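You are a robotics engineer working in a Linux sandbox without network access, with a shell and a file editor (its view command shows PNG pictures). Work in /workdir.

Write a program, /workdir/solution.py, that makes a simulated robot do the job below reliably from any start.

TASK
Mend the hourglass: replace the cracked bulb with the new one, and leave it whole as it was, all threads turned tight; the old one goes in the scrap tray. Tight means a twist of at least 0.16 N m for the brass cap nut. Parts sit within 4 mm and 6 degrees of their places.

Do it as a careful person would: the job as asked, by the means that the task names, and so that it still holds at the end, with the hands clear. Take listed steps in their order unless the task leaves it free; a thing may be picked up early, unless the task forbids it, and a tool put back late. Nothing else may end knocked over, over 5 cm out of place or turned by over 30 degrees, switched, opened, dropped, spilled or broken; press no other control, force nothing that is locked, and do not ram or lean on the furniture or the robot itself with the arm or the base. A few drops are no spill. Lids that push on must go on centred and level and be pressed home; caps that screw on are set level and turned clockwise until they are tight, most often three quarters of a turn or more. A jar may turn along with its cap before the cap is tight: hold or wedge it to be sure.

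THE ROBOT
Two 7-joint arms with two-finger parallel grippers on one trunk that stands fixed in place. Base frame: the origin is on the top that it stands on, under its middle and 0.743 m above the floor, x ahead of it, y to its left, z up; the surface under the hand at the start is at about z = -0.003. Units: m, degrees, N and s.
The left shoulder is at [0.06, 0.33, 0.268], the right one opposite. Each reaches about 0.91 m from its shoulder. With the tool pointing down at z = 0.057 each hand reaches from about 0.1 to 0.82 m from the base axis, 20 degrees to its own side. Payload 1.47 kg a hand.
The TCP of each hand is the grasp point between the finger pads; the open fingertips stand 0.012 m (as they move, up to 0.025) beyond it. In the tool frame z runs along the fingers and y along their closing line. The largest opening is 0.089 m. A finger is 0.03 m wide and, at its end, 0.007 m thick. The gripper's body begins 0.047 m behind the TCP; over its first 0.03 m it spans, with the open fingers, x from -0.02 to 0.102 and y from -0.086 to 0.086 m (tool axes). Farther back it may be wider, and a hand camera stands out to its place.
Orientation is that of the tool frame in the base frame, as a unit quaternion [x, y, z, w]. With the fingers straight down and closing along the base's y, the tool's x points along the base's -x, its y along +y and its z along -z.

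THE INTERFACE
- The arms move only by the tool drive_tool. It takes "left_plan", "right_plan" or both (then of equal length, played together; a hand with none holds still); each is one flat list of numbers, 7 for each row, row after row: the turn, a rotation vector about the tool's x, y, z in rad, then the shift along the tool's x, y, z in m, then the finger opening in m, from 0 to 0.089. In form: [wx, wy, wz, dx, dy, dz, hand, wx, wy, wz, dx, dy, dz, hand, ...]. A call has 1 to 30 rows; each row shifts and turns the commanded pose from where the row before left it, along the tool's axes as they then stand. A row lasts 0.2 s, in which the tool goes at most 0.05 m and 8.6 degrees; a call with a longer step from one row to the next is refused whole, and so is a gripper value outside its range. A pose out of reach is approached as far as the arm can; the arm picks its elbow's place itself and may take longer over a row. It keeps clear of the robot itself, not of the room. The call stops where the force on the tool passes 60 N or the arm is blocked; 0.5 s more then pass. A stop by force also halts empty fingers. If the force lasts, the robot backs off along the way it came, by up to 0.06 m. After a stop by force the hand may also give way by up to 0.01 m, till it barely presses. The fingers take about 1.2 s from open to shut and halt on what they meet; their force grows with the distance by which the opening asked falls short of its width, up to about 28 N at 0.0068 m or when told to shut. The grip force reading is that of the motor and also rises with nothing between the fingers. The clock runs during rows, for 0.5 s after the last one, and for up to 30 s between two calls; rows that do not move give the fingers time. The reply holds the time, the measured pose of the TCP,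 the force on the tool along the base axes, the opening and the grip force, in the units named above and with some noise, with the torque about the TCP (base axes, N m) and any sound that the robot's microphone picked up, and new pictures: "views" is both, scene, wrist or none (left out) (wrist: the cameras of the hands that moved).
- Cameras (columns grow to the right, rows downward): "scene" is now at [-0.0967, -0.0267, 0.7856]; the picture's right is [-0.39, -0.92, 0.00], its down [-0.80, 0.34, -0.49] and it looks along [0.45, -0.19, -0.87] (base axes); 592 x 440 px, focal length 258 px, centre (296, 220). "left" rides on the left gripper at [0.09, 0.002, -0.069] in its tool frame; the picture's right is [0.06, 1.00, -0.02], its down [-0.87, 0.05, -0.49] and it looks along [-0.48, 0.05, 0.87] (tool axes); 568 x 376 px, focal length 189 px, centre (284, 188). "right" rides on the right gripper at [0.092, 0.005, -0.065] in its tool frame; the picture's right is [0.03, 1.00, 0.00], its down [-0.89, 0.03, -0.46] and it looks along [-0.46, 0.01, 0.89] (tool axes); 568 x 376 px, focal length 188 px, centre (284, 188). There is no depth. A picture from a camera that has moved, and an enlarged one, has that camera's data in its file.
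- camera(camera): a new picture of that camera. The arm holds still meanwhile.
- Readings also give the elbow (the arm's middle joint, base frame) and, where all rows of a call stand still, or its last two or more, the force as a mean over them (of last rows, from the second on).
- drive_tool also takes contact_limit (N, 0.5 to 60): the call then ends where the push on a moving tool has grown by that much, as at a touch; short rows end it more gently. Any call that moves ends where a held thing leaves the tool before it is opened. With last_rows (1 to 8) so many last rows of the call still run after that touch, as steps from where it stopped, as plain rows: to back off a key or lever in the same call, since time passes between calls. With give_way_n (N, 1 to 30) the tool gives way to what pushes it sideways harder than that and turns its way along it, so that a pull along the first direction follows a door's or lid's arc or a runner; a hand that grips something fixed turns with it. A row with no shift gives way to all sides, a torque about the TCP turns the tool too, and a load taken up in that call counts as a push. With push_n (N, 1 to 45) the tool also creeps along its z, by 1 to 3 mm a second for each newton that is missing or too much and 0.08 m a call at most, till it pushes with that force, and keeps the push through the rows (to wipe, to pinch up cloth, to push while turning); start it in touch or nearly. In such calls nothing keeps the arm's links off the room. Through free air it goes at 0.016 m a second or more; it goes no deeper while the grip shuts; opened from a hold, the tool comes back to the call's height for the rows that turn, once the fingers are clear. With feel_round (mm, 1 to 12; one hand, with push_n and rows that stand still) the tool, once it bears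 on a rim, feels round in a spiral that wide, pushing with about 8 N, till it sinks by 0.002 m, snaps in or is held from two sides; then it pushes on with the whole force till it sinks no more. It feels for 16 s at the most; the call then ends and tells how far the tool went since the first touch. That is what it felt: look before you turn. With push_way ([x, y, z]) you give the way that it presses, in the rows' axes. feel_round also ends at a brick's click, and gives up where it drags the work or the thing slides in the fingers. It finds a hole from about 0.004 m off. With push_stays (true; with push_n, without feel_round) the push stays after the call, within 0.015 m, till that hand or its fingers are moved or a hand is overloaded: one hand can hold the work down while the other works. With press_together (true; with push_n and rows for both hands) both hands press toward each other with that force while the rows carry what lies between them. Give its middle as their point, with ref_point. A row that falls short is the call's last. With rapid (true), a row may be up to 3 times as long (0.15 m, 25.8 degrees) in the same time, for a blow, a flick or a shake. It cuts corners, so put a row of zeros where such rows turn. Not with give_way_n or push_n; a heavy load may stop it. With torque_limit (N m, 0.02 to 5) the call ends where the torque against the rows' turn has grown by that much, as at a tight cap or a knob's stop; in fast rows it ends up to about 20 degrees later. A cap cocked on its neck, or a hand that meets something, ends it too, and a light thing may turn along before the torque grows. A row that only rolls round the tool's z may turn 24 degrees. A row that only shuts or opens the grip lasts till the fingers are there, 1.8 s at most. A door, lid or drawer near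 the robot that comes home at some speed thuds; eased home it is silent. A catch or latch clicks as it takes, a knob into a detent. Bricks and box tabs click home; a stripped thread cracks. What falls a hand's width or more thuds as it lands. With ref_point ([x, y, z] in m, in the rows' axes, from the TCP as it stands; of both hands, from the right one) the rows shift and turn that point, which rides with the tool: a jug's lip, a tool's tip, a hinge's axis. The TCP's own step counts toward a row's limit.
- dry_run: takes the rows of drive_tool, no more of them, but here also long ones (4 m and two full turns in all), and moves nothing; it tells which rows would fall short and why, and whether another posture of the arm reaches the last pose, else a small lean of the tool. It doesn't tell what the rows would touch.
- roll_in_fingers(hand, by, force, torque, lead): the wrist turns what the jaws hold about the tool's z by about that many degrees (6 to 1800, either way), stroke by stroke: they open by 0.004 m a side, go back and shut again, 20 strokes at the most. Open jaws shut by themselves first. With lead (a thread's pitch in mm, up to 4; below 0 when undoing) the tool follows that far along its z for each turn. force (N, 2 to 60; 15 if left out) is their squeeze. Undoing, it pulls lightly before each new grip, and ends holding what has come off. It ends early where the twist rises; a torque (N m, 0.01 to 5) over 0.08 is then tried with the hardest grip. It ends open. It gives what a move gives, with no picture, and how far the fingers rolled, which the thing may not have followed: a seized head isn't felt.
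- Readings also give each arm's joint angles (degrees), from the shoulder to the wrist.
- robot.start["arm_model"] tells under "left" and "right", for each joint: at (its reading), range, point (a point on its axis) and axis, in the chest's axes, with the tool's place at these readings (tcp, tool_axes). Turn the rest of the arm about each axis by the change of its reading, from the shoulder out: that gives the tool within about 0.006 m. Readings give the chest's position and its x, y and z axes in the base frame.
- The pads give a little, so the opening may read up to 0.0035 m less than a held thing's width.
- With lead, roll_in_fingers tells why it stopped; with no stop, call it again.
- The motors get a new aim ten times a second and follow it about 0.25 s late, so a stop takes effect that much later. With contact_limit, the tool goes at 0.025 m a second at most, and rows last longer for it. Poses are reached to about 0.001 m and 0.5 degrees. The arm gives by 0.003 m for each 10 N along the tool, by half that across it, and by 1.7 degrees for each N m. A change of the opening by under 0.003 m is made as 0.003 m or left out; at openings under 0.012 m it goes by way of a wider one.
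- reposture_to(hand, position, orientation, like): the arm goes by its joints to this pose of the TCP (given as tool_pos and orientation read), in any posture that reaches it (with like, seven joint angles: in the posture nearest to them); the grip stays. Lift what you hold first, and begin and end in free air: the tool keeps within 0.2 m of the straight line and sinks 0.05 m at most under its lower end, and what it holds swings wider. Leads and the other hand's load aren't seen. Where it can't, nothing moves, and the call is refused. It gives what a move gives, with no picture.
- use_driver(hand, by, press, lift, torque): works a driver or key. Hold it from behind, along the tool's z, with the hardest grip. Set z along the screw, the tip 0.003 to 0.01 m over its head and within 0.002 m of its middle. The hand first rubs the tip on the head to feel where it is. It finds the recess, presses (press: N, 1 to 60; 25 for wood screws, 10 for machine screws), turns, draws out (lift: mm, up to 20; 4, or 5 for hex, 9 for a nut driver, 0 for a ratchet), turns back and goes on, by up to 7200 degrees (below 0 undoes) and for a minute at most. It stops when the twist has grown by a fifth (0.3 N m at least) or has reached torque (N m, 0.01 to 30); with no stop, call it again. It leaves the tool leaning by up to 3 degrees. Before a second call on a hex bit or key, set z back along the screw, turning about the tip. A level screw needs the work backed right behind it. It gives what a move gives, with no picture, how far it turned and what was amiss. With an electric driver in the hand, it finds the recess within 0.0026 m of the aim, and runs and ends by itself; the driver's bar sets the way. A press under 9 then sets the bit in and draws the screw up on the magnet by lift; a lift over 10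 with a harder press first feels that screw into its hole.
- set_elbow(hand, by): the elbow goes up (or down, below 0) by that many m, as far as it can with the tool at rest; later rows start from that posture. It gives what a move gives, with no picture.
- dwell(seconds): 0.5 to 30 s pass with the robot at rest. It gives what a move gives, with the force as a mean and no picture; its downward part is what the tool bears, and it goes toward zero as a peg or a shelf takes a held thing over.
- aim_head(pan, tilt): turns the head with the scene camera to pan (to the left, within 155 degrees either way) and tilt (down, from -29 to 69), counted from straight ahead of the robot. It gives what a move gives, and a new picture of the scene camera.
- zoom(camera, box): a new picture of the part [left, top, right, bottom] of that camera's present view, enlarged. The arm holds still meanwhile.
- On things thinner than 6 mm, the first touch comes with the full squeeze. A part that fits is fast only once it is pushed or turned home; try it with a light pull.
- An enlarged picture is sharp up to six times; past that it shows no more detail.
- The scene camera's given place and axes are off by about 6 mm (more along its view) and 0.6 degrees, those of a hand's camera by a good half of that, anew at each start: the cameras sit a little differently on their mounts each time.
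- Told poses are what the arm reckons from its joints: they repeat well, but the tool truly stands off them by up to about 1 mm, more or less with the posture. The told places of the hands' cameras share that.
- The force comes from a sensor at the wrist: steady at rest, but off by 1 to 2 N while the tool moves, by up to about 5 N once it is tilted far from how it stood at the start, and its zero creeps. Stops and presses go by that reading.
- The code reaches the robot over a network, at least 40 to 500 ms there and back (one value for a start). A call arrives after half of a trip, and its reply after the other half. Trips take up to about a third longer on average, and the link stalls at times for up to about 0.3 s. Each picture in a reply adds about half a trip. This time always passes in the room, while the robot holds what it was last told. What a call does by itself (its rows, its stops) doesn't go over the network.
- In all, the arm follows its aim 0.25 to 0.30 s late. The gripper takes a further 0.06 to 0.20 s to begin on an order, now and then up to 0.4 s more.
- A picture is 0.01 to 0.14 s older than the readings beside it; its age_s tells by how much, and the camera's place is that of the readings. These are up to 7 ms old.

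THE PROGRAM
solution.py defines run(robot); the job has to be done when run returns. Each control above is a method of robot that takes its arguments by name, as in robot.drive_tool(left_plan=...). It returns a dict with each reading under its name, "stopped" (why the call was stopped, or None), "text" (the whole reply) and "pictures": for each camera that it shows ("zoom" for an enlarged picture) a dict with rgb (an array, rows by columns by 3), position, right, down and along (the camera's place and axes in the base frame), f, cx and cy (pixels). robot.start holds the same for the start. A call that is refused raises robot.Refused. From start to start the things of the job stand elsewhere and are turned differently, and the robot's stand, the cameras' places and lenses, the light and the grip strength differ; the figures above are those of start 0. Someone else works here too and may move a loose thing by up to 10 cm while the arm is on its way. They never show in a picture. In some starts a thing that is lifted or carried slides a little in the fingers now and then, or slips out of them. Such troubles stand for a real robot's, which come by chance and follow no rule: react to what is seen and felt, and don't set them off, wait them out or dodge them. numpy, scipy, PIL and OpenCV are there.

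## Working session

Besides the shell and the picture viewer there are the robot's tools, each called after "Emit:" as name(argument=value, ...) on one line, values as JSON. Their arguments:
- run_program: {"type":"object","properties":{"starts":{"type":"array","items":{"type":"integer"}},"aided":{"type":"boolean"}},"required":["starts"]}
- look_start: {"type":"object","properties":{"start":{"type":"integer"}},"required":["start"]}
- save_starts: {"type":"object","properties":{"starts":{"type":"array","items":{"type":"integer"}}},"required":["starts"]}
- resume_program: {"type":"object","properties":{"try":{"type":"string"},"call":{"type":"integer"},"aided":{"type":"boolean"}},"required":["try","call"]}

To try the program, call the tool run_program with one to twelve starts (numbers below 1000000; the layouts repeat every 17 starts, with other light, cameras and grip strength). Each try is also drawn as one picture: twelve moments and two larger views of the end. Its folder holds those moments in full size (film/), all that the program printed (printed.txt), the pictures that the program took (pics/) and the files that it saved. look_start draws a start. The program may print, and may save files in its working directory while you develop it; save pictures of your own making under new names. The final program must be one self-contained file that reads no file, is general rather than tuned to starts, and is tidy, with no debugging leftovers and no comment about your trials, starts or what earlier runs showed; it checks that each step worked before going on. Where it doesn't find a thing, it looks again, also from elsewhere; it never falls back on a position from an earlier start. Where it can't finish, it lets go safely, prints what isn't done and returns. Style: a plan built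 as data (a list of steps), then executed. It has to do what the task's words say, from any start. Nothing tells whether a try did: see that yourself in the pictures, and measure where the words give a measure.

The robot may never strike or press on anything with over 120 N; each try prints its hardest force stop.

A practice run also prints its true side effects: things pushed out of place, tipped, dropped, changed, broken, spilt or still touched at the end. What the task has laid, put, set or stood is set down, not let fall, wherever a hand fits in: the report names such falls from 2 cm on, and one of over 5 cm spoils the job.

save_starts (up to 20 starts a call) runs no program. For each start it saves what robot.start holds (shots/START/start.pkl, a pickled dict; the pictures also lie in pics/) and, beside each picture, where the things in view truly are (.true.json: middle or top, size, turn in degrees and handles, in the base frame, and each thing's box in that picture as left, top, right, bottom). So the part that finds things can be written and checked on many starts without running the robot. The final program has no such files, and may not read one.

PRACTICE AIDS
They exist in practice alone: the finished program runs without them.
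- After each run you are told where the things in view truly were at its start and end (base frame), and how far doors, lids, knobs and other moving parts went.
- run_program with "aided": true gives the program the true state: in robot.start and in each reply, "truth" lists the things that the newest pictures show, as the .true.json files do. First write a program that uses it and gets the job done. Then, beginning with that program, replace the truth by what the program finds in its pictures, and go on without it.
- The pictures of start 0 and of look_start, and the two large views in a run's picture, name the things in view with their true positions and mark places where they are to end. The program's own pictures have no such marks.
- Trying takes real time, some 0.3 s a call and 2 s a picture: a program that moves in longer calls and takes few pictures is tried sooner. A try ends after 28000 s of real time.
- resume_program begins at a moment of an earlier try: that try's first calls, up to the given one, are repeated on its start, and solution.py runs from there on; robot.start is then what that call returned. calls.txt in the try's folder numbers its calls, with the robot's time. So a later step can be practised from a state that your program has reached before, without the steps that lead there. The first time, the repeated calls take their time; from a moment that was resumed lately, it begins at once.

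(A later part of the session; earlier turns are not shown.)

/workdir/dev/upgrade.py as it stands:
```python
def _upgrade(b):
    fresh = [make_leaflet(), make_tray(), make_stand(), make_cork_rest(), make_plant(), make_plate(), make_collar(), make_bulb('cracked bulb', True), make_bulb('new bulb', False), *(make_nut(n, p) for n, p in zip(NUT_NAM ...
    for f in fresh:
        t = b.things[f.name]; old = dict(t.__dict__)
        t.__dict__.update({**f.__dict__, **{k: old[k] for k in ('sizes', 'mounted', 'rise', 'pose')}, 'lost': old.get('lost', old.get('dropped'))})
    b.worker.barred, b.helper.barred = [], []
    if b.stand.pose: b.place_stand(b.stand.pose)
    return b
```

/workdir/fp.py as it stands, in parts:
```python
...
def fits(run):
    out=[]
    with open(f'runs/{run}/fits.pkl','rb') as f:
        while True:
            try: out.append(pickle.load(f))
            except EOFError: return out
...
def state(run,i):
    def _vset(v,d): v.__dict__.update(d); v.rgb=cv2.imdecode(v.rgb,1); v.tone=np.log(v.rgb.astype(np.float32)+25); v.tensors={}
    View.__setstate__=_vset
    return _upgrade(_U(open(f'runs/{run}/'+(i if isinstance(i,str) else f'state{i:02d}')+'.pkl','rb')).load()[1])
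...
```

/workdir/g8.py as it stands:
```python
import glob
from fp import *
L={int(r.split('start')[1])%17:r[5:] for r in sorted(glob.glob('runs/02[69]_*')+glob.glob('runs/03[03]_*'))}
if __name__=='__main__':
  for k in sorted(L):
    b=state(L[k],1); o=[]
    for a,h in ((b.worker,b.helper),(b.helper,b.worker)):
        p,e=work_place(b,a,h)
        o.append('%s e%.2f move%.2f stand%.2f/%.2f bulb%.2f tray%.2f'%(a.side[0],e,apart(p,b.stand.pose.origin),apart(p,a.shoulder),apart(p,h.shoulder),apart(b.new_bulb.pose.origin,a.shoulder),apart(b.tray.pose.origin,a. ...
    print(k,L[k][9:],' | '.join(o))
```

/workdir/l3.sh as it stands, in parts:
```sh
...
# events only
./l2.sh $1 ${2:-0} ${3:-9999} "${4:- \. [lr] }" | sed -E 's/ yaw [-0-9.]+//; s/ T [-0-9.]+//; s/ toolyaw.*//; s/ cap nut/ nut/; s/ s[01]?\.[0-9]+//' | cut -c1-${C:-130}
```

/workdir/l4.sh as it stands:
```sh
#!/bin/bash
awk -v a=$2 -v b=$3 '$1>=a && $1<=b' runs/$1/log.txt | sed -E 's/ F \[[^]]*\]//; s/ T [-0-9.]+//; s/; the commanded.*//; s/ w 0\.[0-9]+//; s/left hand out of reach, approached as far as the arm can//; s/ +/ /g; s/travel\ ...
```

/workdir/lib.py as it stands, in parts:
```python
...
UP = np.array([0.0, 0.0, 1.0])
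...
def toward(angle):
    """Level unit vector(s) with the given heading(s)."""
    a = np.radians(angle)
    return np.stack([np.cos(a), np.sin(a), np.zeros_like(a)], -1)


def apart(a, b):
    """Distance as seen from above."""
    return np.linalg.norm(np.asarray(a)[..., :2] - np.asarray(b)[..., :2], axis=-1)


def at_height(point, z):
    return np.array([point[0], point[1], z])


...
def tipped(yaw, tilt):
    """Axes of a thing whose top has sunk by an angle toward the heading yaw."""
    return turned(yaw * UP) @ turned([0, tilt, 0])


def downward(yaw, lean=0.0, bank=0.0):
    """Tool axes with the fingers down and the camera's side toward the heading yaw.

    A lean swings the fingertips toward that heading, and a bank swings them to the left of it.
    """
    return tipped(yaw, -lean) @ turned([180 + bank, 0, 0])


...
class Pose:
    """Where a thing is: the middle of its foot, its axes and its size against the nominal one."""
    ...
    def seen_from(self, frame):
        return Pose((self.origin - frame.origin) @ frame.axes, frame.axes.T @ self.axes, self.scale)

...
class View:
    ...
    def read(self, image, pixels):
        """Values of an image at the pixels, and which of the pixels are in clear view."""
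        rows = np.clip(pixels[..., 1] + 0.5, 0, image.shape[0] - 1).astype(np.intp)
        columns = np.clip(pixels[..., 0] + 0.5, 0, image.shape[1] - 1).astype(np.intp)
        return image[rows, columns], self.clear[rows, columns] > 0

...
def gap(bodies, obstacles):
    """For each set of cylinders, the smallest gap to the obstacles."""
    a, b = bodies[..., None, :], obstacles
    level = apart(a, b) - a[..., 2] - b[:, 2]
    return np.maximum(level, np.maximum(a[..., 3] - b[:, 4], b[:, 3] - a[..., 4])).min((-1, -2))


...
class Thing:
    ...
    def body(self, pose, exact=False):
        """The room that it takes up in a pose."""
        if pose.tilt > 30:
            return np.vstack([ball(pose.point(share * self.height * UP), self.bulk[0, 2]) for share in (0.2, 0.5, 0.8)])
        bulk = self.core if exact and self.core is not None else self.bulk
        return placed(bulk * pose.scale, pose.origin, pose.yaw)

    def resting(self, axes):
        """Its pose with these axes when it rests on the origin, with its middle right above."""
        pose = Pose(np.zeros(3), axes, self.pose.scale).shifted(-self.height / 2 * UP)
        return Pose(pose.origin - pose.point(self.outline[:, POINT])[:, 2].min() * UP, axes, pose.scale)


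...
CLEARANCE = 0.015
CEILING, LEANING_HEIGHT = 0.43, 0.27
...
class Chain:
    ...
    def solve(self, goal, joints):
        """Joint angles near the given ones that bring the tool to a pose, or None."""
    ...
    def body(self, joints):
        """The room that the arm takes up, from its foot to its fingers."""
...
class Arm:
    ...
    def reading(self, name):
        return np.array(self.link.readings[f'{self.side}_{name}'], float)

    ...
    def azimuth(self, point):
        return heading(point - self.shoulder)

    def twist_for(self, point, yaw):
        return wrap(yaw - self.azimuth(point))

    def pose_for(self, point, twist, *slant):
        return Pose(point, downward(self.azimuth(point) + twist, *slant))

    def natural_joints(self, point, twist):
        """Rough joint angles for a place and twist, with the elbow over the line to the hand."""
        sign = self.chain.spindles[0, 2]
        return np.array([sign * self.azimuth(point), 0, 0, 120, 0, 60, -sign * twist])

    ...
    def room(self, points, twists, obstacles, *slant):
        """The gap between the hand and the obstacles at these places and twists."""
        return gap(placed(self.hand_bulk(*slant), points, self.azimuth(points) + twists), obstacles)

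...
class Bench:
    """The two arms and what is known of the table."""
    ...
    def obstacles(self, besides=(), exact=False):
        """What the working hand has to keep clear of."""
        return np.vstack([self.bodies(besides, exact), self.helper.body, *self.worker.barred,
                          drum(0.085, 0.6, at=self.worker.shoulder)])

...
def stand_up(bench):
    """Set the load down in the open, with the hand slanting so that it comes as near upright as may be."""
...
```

View /workdir/v/f.png

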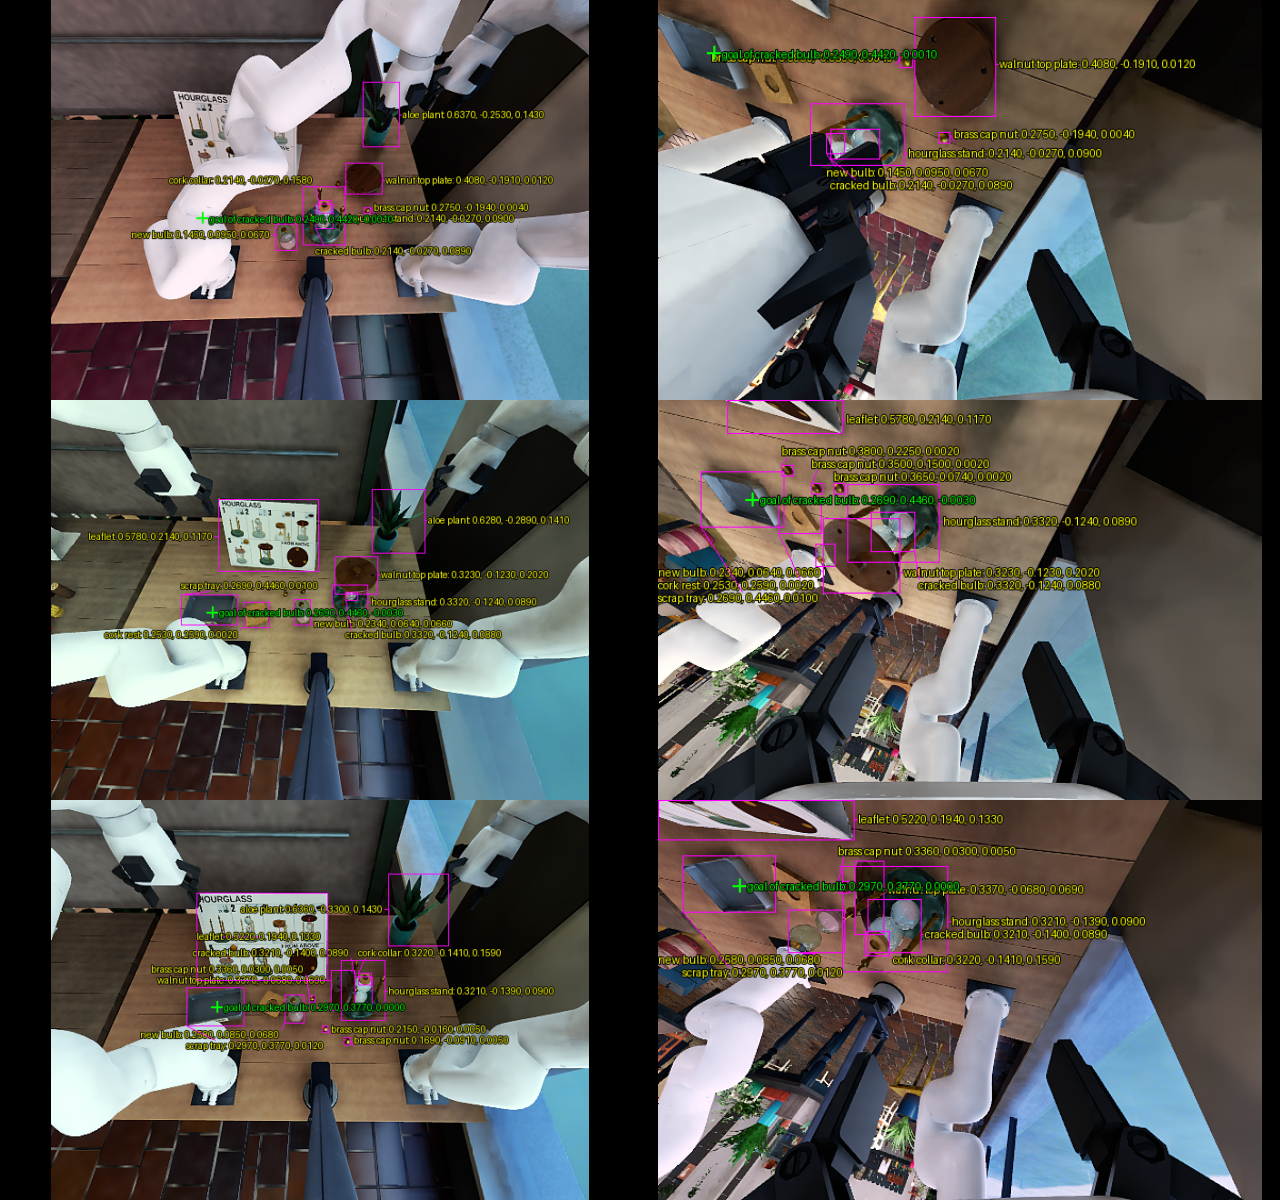

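```bash
cd /workdir && ls -l --time-style=full-iso runs/042_*/film.png | awk '{print $7,$9}' | cut -c1-8,19-; sed -n '526,533p;699,704p' runs/042_start151/log.txt | cut -c1-200 | sed -E 's/ T [-0-9.]+//'; grep -n -B4 -A12 "73 N" runs/042_start10/log.txt | cut -c1-180 | sed -E 's/ T [-0-9.]+//' | head -24; python - <<'E'
from fp import *
for r in ('042_start151','042_start10'):
    b=state(r,11); print(b.helper.rest,b.helper.position,b.helper.reading('joint angles')); print(b.helper.body[6:])
E
```

```text
00:00:00 runs/042_start10/film.png
00:00:00 runs/042_start13/film.png
00:00:00 runs/042_start14/film.png
00:00:00 runs/042_start151/film.png
00:00:00 runs/042_start152/film.png
00:00:00 runs/042_start153/film.png
00:00:00 runs/042_start154/film.png
00:00:00 runs/042_start2/film.png
00:00:00 runs/042_start3/film.png
00:00:00 runs/042_start5/film.png
00:00:00 runs/042_start7/film.png
00:00:00 runs/042_start9/film.png
 527 1012.8   . l follow/move/_dplay 11 [ 0.3912 -0.2645  0.1316] tw-120 F [0.4, -0.2, 0.1] w 0.088 e0.41 q [71, 51, -19, 60, 16, 72, -127]
 529 1015.4   . l follow/move/_dplay 9 [ 0.3919 -0.2637  0.1315] tw16 F [0.1, -0.2, 0.3] w 0.088 e0.40 q [82, 55, -41, 60, 34, 75, 2]
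 531 1018.2   . l follow/move/_dplay 5 [ 0.3781 -0.2396  0.2746] tw16 F [0.0, -0.1, -0.4] w 0.088 e0.44 q [81, 47, -45, 50, 31, 92, 4]
 532 1019.5   . l straighten/straighten/reposture 0 [ 0.3786 -0.2394  0.2744] tw16 F [0.1, -0.1, 0.0] w 0.088 e0.45 q [69, 42, -17, 51, 11, 88, 11]
 533 1021.3   . l follow/move/_dplay 6 [ 0.3922 -0.2349  0.2692] tw88 F [0.2, 0.0, 0.0] w 0.0884 e0.45 q [72, 44, -27, 50, 18, 89, 81]
 535 1024.0   . l follow/move/_dplay 12 [ 0.4279 -0.1904  0.301 ] tw-32 F [1.4, 0.1, -1.0] w 0.0884 e0.45 q [56, 43, -8, 43, 10, 98, -36] {'stops so far': '1, the hardest at 74 N'} STOP in row
 535 1024.0 TROUBLE the left arm fell short (stopped in row 10 (right hand): the force on the tool passed its limit at 74 N (the readings are from after the stop) (hand on the other arm); the commande
 536 1024.0 fit match second cap nut 0.12 [ 0.3993 -0.2538 -0.0041] y-0.0 t0.0 s1.066 moved [-3.7 -0.8 -0.1] err [ 47.3 -89.8   0.9] yaw 59.0 tilt 0
 705 1333.3 sight second cap nut 0.24 [ 0.421  -0.278   0.0117] t137
 706 1337.8   . l straighten/straighten/reposture 0 [ 0.289  -0.1099  0.2955] tw-117 F [0.2, -0.4, 0.3] w 0.088 e0.56 q [54, 3, 9, 102, -1, 75, -117] {'stops so far': '1, the hardest at 74 N'}
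 707 1341.2   . l follow/move/_dplay 10 [ 0.4008 -0.2374  0.2555] tw-80 F [0.4, -0.1, 0.2] w 0.088 e0.45 q [57, 43, 5, 50, -3, 86, -79] {'stops so far': '1, the hardest at 74 N'}
 709 1344.3   . l follow/move/_dplay 15 [ 0.3194 -0.2461  0.3039] tw54 F [-18.9, -22.7, 4.7] w 0.0884 e0.43 q [74, 47, -14, 36, 3, 102, 52] oF [18.0, 27.7, -8.8] {'stops so far': '2, the harde
 709 1344.3 TROUBLE the left arm fell short (stopped in row 12 (left hand): the force on the tool passed its limit at 94 N (the readings are from after the stop) (hand on the other arm); the commanded
 710 1344.3 examine second cap nut False 0.27 [ 0.4239 -0.2778 -0.0062] t90 h-88 err [  71.9 -113.8   -1.2] yaw 59.0 tilt 0
360- 335  675.3 sight top plate 0.22 [ 0.4498 -0.3991  0.0103] t12
361- 335  675.3 sight top plate 0.24 [ 0.52   -0.4225  0.0103] t12
362- 336  682.6   . l straighten/straighten/reposture 0 [ 0.3996 -0.1597  0.2946] tw145 F [0.1, 0.0, -0.5] w 0.0883 e0.51 q [55, 25, 0, 73, 0, 82, 145]
363- 337  685.3   . l follow/move/_dplay 10 [ 0.394  -0.2182  0.3004] tw96 F [0.6, 0.0, 0.0] w 0.0883 e0.46 q [54, 39, 8, 50, -5, 91, 98]
364: 339  688.6   . l follow/move/_dplay 15 [ 0.4338 -0.1928  0.2958] tw-37 F [-0.4, -2.3, -0.1] w 0.0883 e0.43 q [42, 48, 27, 39, -14, 99, -32] {'stops so far': '1, the ha
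365: 339  688.6 TROUBLE the left arm fell short (stopped in row 14 (right hand): the force on the tool passed its limit at 73 N (the readings are from after the stop) (hand on the 
366- 340  688.6 fit right_way_up stand 0.02 [ 0.5111 -0.4156  0.0099] y-54.6 t12.1 s1.066 moved [0. 0. 0.] err [ 190.1 -276.6   13.9] yaw 41.4 tilt 0
367- 340  688.6 examine top plate False 0.11 [ 0.5106 -0.4148 -0.0131] t12 h-59 err [ 173.6 -346.8    5.9] yaw -32.0 tilt 65
368- 340  688.6 sight top plate 0.23 [ 0.5051 -0.4038  0.0103] t12
369: 341  697.9   . l follow/move/_dplay 14 [ 0.4132 -0.2446  0.2174] tw-91 F [0.6, -0.5, -0.3] w 0.0883 e0.44 q [66, 46, -13, 53, 8, 81, -94] {'stops so far': '1, the harde
370: 343  702.6   . l follow/move/_dplay 20 [ 0.4081 -0.2461  0.2228] tw88 F [1.0, -0.3, 0.2] w 0.0883 e0.42 q [75, 50, -35, 50, 26, 86, 78] {'stops so far': '1, the hardest
371- 343  702.6 TEXT ['left hand out of reach, approached as far as the arm can: row 20 (row 20: the arm would meet the other arm; short by 0.004 m and 0.0 degrees)']
372- 344  702.6 fit right_way_up stand 0.04 [ 0.5096 -0.4142  0.005 ] y179.4 t13.7 s1.066 moved [0. 0. 0.] err [ 188.6 -275.2    9. ] yaw 35.4 tilt 0
373- 344  702.6 examine top plate False 0.14 [ 0.5106 -0.4142 -0.0181] t14 h175 err [ 173.6 -346.2    0.9] yaw -32.0 tilt 65
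374- 344  702.6 sight top plate 0.22 [ 0.4738 -0.3991  0.0103] t12
375: 345  708.6   . l follow/move/_dplay 3 [ 0.397  -0.2281  0.2755] tw88 F [-0.1, 0.1, -0.3] w 0.0883 e0.44 q [80, 47, -45, 50, 31, 92, 76] {'stops so far': '1, the hardest
376: 346  710.3   . l straighten/straighten/reposture 0 [ 0.3974 -0.2284  0.275 ] tw88 F [0.2, 0.0, -1.2] w 0.0883 e0.45 q [59, 41, 0, 51, 0, 88, 88] {'stops so far': '1, th
377: 347  714.5   . l follow/move/_dplay 20 [ 0.3906 -0.2536  0.2277] tw-56 F [0.3, -0.1, -0.6] w 0.0883 e0.43 q [50, 47, 22, 51, -16, 84, -50] {'stops so far': '1, the hard
378- 347  714.5 TEXT ['left hand out of reach, approached as far as the arm can: row 18 (row 18: the arm would meet the other arm; short by 0.032 m and 0.0 degrees)']
379- 347  714.5 TROUBLE the left arm fell short (out of reach)
380: 349  718.4   . l follow/move/_dplay 11 [ 0.3914 -0.2532  0.2273] tw-144 F [0.3, 0.1, -0.3] w 0.0883 e0.42 q [38, 54, 52, 50, -40, 89, -129] {'stops so far': '1, the har
381- 349  718.4 TEXT ['left hand out of reach, approached as far as the arm can: row 9 (row 9: the arm would meet the other arm; short by 0.038 m and 0.0 degrees)']
382- 349  718.4 TROUBLE the left arm fell short (out of reach)
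383- 350  718.4 fit right_way_up stand 0.03 [ 0.4803 -0.4001  0.0098] y18.0 t15.9 s1.066 moved [0. 0. 0.] err [ 159.3 -261.1   13.8] yaw -6.0 tilt 0
[ 60. -20. -60. 100.   0. 100.   0.] [ 0.435 -0.355  0.384] [ 56.5 -17.8 -58.1  99.7   1.8 100.3  -2. ]
[[ 0.062 -0.407  0.09   0.466  0.646]
 [ 0.148 -0.413  0.07   0.504  0.644]
 [ 0.234 -0.418  0.07   0.523  0.663]
 [ 0.319 -0.424  0.07   0.542  0.682]
 [ 0.405 -0.429  0.07   0.56   0.7  ]
 [ 0.462 -0.398  0.05   0.476  0.576]
 [ 0.436 -0.355  0.022  0.363  0.407]
 [ 0.446 -0.372  0.04   0.401  0.481]
 [ 0.529 -0.372  0.035  0.412  0.482]
 [ 0.459 -0.392  0.05   0.457  0.557]]
[ 60. -20. -60. 100.   0. 100.   0.] [ 0.435 -0.355  0.384] [ 55.6 -17.9 -57.3 100.1   1.8  99.9  -2. ]
[[ 0.061 -0.407  0.09   0.466  0.646]
 [ 0.147 -0.412  0.07   0.504  0.644]
 [ 0.232 -0.418  0.07   0.522  0.662]
 [ 0.318 -0.424  0.07   0.541  0.681]
 [ 0.404 -0.429  0.07   0.559  0.699]
 [ 0.462 -0.398  0.05   0.475  0.575]
 [ 0.436 -0.355  0.022  0.362  0.406]
 [ 0.446 -0.372  0.04   0.4    0.48 ]
 [ 0.528 -0.372  0.035  0.412  0.482]
 [ 0.458 -0.392  0.05   0.456  0.556]]
```

```bash
cd /workdir; f() { awk -v a=$2 -v b=$3 '$1>=a && $1<=b' runs/$1/log.txt | grep -E "examine|inhand|TROUBLE|lay_down/(creep|move)|dry|gather/_dplay" | sed -E 's/ T [-0-9.]+//; s/ e0\.[0-9]+//; s/ +/ /g; s/.._dplay//; s/ yaw [-0-9.]+//; s/ F \[[^]]*\]//' | cut -d' ' -f2,4- | cut -c1-140; }; f 042_start9 364 450; echo; f 042_start2 372 480
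```

```text
364 TROUBLE the cracked bulb slipped out of the fingers
377 examine cracked bulb True 0.49 [ 0.2907 0.0756 -0.0108] t92 h42 err [0.7 0.6 7.2] tilt 90
384 . l scrap/gathe 2 [0.2622 0.0507 0.0298] tw96 w 0.0492 q [4, 2, 49, 155, -5, 24, 100]
385 inhand grip cracked bulb err [0.3 1.1 7.2] tilt 90 toolyaw 42
386 TROUBLE the hand does not get the cracked bulb over the scrap tray
390 dry every row is in reach
391 . l lay_down/mov 1 [0.5164 0.4321 0.2697] tw104 w 0.0492 q [-23, -2, 10, 112, 0, 70, 104]
392 . l lay_down/mov 11 [0.5163 0.4318 0.0557] tw104 w 0.0492 q [-21, 16, 8, 129, -4, 36, 108]
393 . l lay_down/cree 27 [0.5171 0.4322 0.03 ] tw104 w 0.0492 q [-23, 20, 10, 129, -7, 32, 109] STOP in row 20 (left hand): the force on the
394 . l lay_down/cree 9 [0.516 0.4324 0.0299] tw104 w 0.0492 q [-23, 20, 10, 129, -7, 32, 109] STOP in row 3 (left hand): the force on the t
395 inhand laid cracked bulb err [-1.2 1.2 7.5] tilt 90 toolyaw 117
397 . l lay_down/cree 10 [0.5164 0.4318 0.0797] tw104 w 0.062 q [-23, 13, 11, 128, -4, 40, 107]
410 examine cracked bulb True 0.50 [ 0.4998 0.4659 -0.011 ] t92 h117 err [-0.2 0.9 7. ] tilt 90
415 . l scrap/gathe 2 [0.4837 0.4988 0.0247] tw95 w 0.0492 q [2, 20, -23, 132, 16, 31, 84]
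416 inhand grip cracked bulb err [0.1 1.1 7. ] tilt 90 toolyaw 117
417 TROUBLE the hand does not get the cracked bulb over the scrap tray
420 dry every row is in reach
421 . l lay_down/mov 1 [0.5021 0.5018 0.2682] tw66 w 0.0492 q [6, -1, -27, 111, 0, 70, 66]
422 . l lay_down/mov 11 [0.5026 0.5014 0.0509] tw66 w 0.0492 q [2, 19, -24, 127, 13, 36, 57]
423 . l lay_down/cree 27 [0.5031 0.5016 0.0251] tw66 w 0.0492 q [1, 23, -22, 127, 16, 33, 55] STOP in row 19 (left hand): the force on the t
424 . l lay_down/cree 9 [0.5033 0.5018 0.0251] tw66 w 0.0492 q [1, 23, -22, 127, 16, 33, 55] STOP in row 3 (left hand): the force on the too
425 inhand laid cracked bulb err [-0.4 1.3 7.4] tilt 90 toolyaw 87
427 . l lay_down/cree 10 [0.5025 0.5017 0.0751] tw66 w 0.062 q [3, 16, -25, 127, 10, 40, 59]
441 examine cracked bulb True 0.52 [ 0.5013 0.4648 -0.0112] t92 h87 err [0.3 0.8 6.8] tilt 90
447 . l scrap/gathe 2 [0.5039 0.5015 0.0254] tw66 w 0.0492 q [-10, 21, -10, 127, 8, 32, 60]
448 inhand grip cracked bulb err [0.1 0.8 6.8] tilt 90 toolyaw 87
449 TROUBLE the hand does not get the cracked bulb over the scrap tray

372 TROUBLE the new bulb slipped out of the fingers
383 examine new bulb False 0.16 [ 0.096 0.068 -0.0042] t89 h62 
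389 examine new bulb True 0.53 [ 0.065 0.1232 -0.0068] t90 h153 
396 . l retrieve/gathe 2 [0.0284 0.1414 0.0303] tw-107 w 0.0539 q [143, -57, -72, 179, -71, 57, -65]
397 inhand grip new bulb toolyaw 154
403 dry every row is in reach
404 . l lay_down/mov 1 [0.2438 0.5758 0.2701] tw63 w 0.0539 q [-29, -36, -19, 140, -12, 74, 74]
405 . l lay_down/mov 11 [0.2415 0.577 0.0558] tw63 w 0.0539 q [-28, -12, -28, 162, -11, 29, 71]
406 . l lay_down/cree 27 [0.2427 0.5768 0.0304] tw63 w 0.0539 q [-26, -5, -29, 162, -6, 23, 67] STOP in row 19 (left hand): the force on the
407 . l lay_down/cree 10 [0.2428 0.5768 0.0304] tw63 w 0.0539 q [-26, -5, -29, 162, -6, 23, 67] STOP in row 3 (left hand): the force on the 
408 inhand laid new bulb err [-0.2 1.1 7.3] tilt 90 toolyaw 116
410 . l lay_down/cree 10 [0.2418 0.5772 0.0803] tw63 w 0.0665 q [-30, -17, -26, 160, -13, 36, 72]
421 examine new bulb True 0.55 [ 0.2611 0.539 -0.0066] t89 h116 err [0.1 0. 7.4] tilt 90
431 . l retrieve/gathe 2 [0.2434 0.5761 0.0348] tw62 w 0.0539 q [-42, -6, -12, 162, -3, 24, 64]
432 inhand grip new bulb err [0.3 0.1 7.4] tilt 90 toolyaw 116
435 dry every row is in reach
436 . l lay_down/mov 1 [0.242 0.577 0.2695] tw63 w 0.0539 q [-44, -34, -8, 140, -4, 74, 67]
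437 . l lay_down/mov 11 [0.2417 0.5765 0.0596] tw63 w 0.0539 q [-43, -12, -12, 162, -4, 30, 66]
438 . l lay_down/cree 27 [0.2425 0.577 0.0347] tw63 w 0.0539 q [-42, -6, -12, 162, -2, 24, 64] STOP in row 19 (left hand): the force on the 
439 . l lay_down/cree 10 [0.2424 0.576 0.0347] tw63 w 0.0539 q [-42, -6, -12, 162, -2, 24, 64] STOP in row 3 (left hand): the force on the t
440 inhand laid new bulb err [-0.4 0.1 7.6] tilt 90 toolyaw 116
442 . l lay_down/cree 10 [0.2421 0.5763 0.0847] tw63 w 0.0668 q [-43, -17, -11, 161, -5, 36, 66]
453 examine new bulb True 0.55 [ 0.2613 0.5398 -0.0073] t89 h116 err [0.3 0.8 6.7] tilt 90
460 . l retrieve/gathe 2 [0.2432 0.5762 0.0348] tw63 w 0.0539 q [-42, -6, -12, 162, -3, 24, 65]
461 inhand grip new bulb err [0.1 0.7 6.7] tilt 90 toolyaw 116
464 dry every row is in reach
465 . l lay_down/mov 1 [0.2419 0.5761 0.2716] tw63 w 0.0539 q [-44, -34, -8, 140, -5, 74, 67]
466 . l lay_down/mov 11 [0.2419 0.5758 0.0623] tw63 w 0.0539 q [-43, -12, -11, 162, -5, 30, 66]
467 . l lay_down/cree 27 [0.2421 0.5763 0.0348] tw63 w 0.0539 q [-42, -6, -12, 162, -3, 24, 65] STOP in row 21 (left hand): the force on the
468 . l lay_down/cree 10 [0.2422 0.5765 0.0348] tw63 w 0.0539 q [-42, -6, -12, 162, -3, 24, 65] STOP in row 2 (left hand): the force on the 
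469 inhand laid new bulb err [0.5 0.2 6.5] tilt 90 toolyaw 117
471 . l lay_down/cree 11 [0.2416 0.5759 0.0849] tw63 w 0.0668 q [-43, -17, -11, 161, -5, 36, 67]
```

```bash
cd /workdir && cat > g13.py <<'E'
import os,sys; os.environ['OMP_NUM_THREADS']='1'
from fp import *
import lib,time
from g8 import L
class Done(Exception): pass
def go(self,p,t): raise Done(p,t,sys._getframe(1).f_locals['slant'])
Bench.go=go
def hold(b,p,tilt=90):
    arm=b.worker; p.mounted=False; r=p.resting(tipped(0,tilt)); p.pose=Pose(r.origin+[.3,0,b.table],r.axes,r.scale)
    arm.load=p; arm.held=p.pose.seen_from(Pose(p.grasp,downward(0)))
def why(b,point,twist,slant):
    arm, high = b.worker, at_height(point, LEANING_HEIGHT); joints = arm.natural_joints(high, twist)
    for place, share in ((high, 0.5), (high, 1), (point, 1)):
        joints = arm.chain.solve(arm.pose_for(place, twist, *share * np.array(slant)), joints)
        if joints is None: return 'N'
        if joints[3] > 168: return '4'
        if abs(joints[2]) > 60: return '3'
        if gap(arm.chain.body(joints)[6:-4], b.obstacles()[:-1]) < CLEARANCE / 2: return 'g'
    return '.' if abs(twist)<=152 else 't'
for k in [*sorted(L),'042_start2','042_start9','042_start7']:
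    o=[]; t0=time.time()
    for i,name in ((13,'cracked bulb'),(15,'new bulb'),(15,'first cap nut')):
        try: b=state(L.get(k,k),i)
        except FileNotFoundError: continue
        p=b.things[name]; hold(b,p); arm=b.worker
        if i==13:
            floor=b.tray.pose.origin; o.append('r%.2f '%apart(floor,arm.shoulder)+''.join(why(b,g,arm.twist_for(g,y),(0,0)) for y in b.tray.pose.yaw+np.array([0,180]) for g in [floor+.04*toward(y)+.065*UP]))
        try: stand_up(b)
        except Done as e: o.append('| %s tw%d l%d'%(e.args[0][:2].round(2),e.args[1],e.args[2][0]))
        except Trouble as e: o.append('| none')
    print(k,*o,'%.1fs'%(time.time()-t0))
E
python g13.py
```

```text
0 r0.49 .. | [ 0.36 -0.19] tw102 l90 | [ 0.45 -0.29] tw-71 l90 | [ 0.34 -0.22] tw-71 l50 1.0s
1 r0.26 44 | [0.45 0.41] tw71 l90 | [0.5  0.28] tw-71 l90 | [ 0.2  -0.06] tw0 l50 1.0s
2 r0.25 N4 | [0.33 0.52] tw-102 l90 | [0.47 0.41] tw71 l90 | [0.45 0.38] tw-71 l50 1.3s
3 r0.24 4N | [0.42 0.61] tw-71 l90 | [ 0.18 -0.02] tw-71 l90 | [0.31 0.07] tw71 l50 1.4s
4 r0.27 .N | [0.09 0.65] tw102 l90 | [ 0.45 -0.04] tw101 l90 | [0.13 0.6 ] tw-72 l50 1.0s
5 r0.26 44 | [0.39 0.52] tw-101 l90 | [ 0.22 -0.02] tw-71 l90 | [ 0.36 -0.03] tw-35 l50 1.1s
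6 r0.25 4N | [0.38 0.64] tw-71 l90 | [0.43 0.65] tw-71 l90 | [ 0.23 -0.06] tw-101 l50 0.6s
7 r0.23 4N | [0.38 0.61] tw-71 l90 | [0.38 0.61] tw-71 l90 | [0.36 0.59] tw-101 l50 0.7s
8 r0.23 4N | [0.12 0.65] tw102 l90 | [0.13 0.64] tw-102 l90 | [0.35 0.24] tw-71 l50 1.2s
9 r0.23 N4 | [0.44 0.34] tw-101 l90 | [ 0.34 -0.17] tw-35 l90 | [0.45 0.3 ] tw-71 l50 1.0s
10 r0.24 N4 | [0.49 0.58] tw-71 l90 | [0.21 0.61] tw-102 l90 | [0.28 0.57] tw-71 l50 0.9s
11 r0.24 N4 | [0.17 0.62] tw-102 l90 | [0.18 0.62] tw-102 l90 | [0.19 0.07] tw-71 l50 1.0s
12 r0.24 4N | [0.43 0.55] tw-71 l90 | [0.43 0.55] tw-71 l90 | [0.42 0.53] tw-71 l50 1.2s
13 r0.23 NN | [0.49 0.47] tw35 l90 | [0.49 0.48] tw-35 l90 | [0.49 0.48] tw0 l50 0.6s
14 r0.24 .N | [0.4  0.62] tw-71 l90 | [ 0.3 -0.2] tw-71 l90 | [0.43 0.02] tw71 l50 1.1s
15 r0.22 NN | [0.14 0.63] tw102 l90 | [0.37 0.64] tw-71 l90 | [ 0.28 -0.19] tw-100 l50 0.9s
16 r0.28 4. | [0.29 0.62] tw102 l90 | [0.42 0.45] tw-101 l90 | [0.37 0.43] tw-71 l50 0.7s
042_start2 r0.24 N4 | [0.3  0.55] tw-102 l90 | [0.3  0.55] tw-102 l90 | [0.27 0.53] tw-71 l50 1.5s
042_start9 r0.24 N4 | [0.4  0.06] tw-71 l90 0.4s
042_start7 r0.22 4N | [0.38 0.61] tw-71 l90 0.3s
```

```bash
cd /workdir && cat > g14.py <<'E'
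exec(open('g13.py').read().split('for k in [*sorted')[0])
b=state('042_start2',15); p=b.new_bulb; arm=b.worker
d=[d for d in fits('042_start2') if d['tag'].startswith('inhand grip') and d['n']==432][0]
v=d['views'][0]; p.pose=Pose(*d['pose']); arm.load=p; arm.held=p.pose.seen_from(Pose(v['p'],v['R'])); print(arm.held)
def ld(bench, place, twist, slant=(0.0, 0.0), clearance=-np.inf):
    obstacles=bench.obstacles(); hand = arm.pose_for(place, twist, *slant)
    goal = place + p.resting(hand.axes @ arm.held.axes).origin - hand.axes @ arm.held.origin
    tw = arm.twist_for(goal, arm.azimuth(place) + twist)
    if slant[0]:
        if twist==70: print('\n',place[:2],'%.0f'%slant[0],end=' ')
        print('%d/%d%s'%(1e3*arm.room(goal, tw, obstacles, *slant),1e3*arm.room(at_height(goal,.27), tw, obstacles),why(b,goal+.025*UP,tw,slant)),end=' ')
lib.lay_down=ld
try: stand_up(b)
except Trouble: pass
E
python g14.py
```

```text
Pose(origin=array([-0.111,  0.   ,  0.015]), axes=array([[-0.007,  0.016,  1.   ],
       [ 0.869,  0.495, -0.002],
       [-0.495,  0.869, -0.017]]), scale=np.float64(1.0413612565445025))

 [0.26 0.54] 89 10/121N 80/135N 40/141N 80/141N 1/1054 36/1054 -127/81N 
 [0.245 0.57 ] 89 40/148N 106/148N 48/154N 106/154N -9/1184 42/1184 -121/94N 
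 [0.185 0.585] 89 56/1293 114/1293 59/135N 150/135N -5/1004 32/1004 -121/75N 
 [ 0.14 -0.09] 89 -6/29g -7/50g 24/68g -90/50g -41/17g 31/683 3/65N 
 [0.275 0.54 ] 89 14/120N 66/145N 28/151N 66/151N -4/1164 41/1164 -123/91N 
 [ 0.17  -0.075] 89 -15/42g -18/50. 24/66g -63/50g -24/39g 6/593 -4/66N 
 [0.2   0.075] 89 -31/63g -13/90N -8/68g -4/82N 17/1064 0/904 -128/82N 
 [ 0.125 -0.09 ] 89 -11/20g -1/50g 24/56g -89/41g -42/4g 36/553 0/53N 
 [0.2   0.045] 89 -50/52g 1/89N 1/65g -17/74. 1/904 -13/1034 -106/105N 
 [0.26 0.06] 89 -55/74g -11/83N -11/67g -17/74g -11/85N -31/90N -88/97N 
 [0.305 0.075] 89 -19/73g -18/90N -18/50g -18/85g -18/81N -48/90N -70/90N 
 [0.365 0.105] 89 -18/70. -18/90. -56/50g -27/92g -18/1024 -50/904 -45/904 
 [0.23  0.105] 89 -42/1003 -35/903 16/103g 1/90N 16/984 -1/904 -119/73N 
 [0.275 0.045] 89 -34/66g -11/66N -11/50g -21/66g -11/66N -39/78N -67/78N 
 [0.395 0.06 ] 89 -10/50g -10/86. -90/50g -65/47g -10/713 -35/883 -10/71N 
 [0.185 0.075] 89 -17/533 -13/763 -23/51g 2/69N 28/1004 4/904 -121/75N 
 [0.41 0.06] 89 -17/50g 2/72. -90/50g -61/35g 2/713 -28/723 2/71N 
 [0.425 0.165] 89 -17/89g -17/89. -87/87g -17/68g -17/713 -19/753 -24/71N 
 [ 0.155 -0.15 ] 89 30/65g -61/47g 16/46g -81/50g -73/62g 1/34. 30/54N 
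 [0.29  0.105] 89 -42/103g -18/90N -18/65. -18/90. -18/1034 -35/904 -102/90N 
 [0.44 0.27] 89 -17/89. -17/89. -17/85. -17/89. -17/894 -17/804 -51/734 
 [0.455 0.225] 89 -13/78g 8/79. -17/68g 0/72. 8/713 8/713 -50/71N 
 [0.455 0.21 ] 89 -18/74g 3/73. -16/67g -9/64g 3/713 3/713 -50/71N 
 [ 0.185 -0.015] 89 -57/32g 28/65N 24/62g -17/50g 19/56N -38/66N -57/784 
 [0.305 0.54 ] 89 26/122N 39/168N 4/163. 39/173. -16/1144 39/1374 -101/113N 
```

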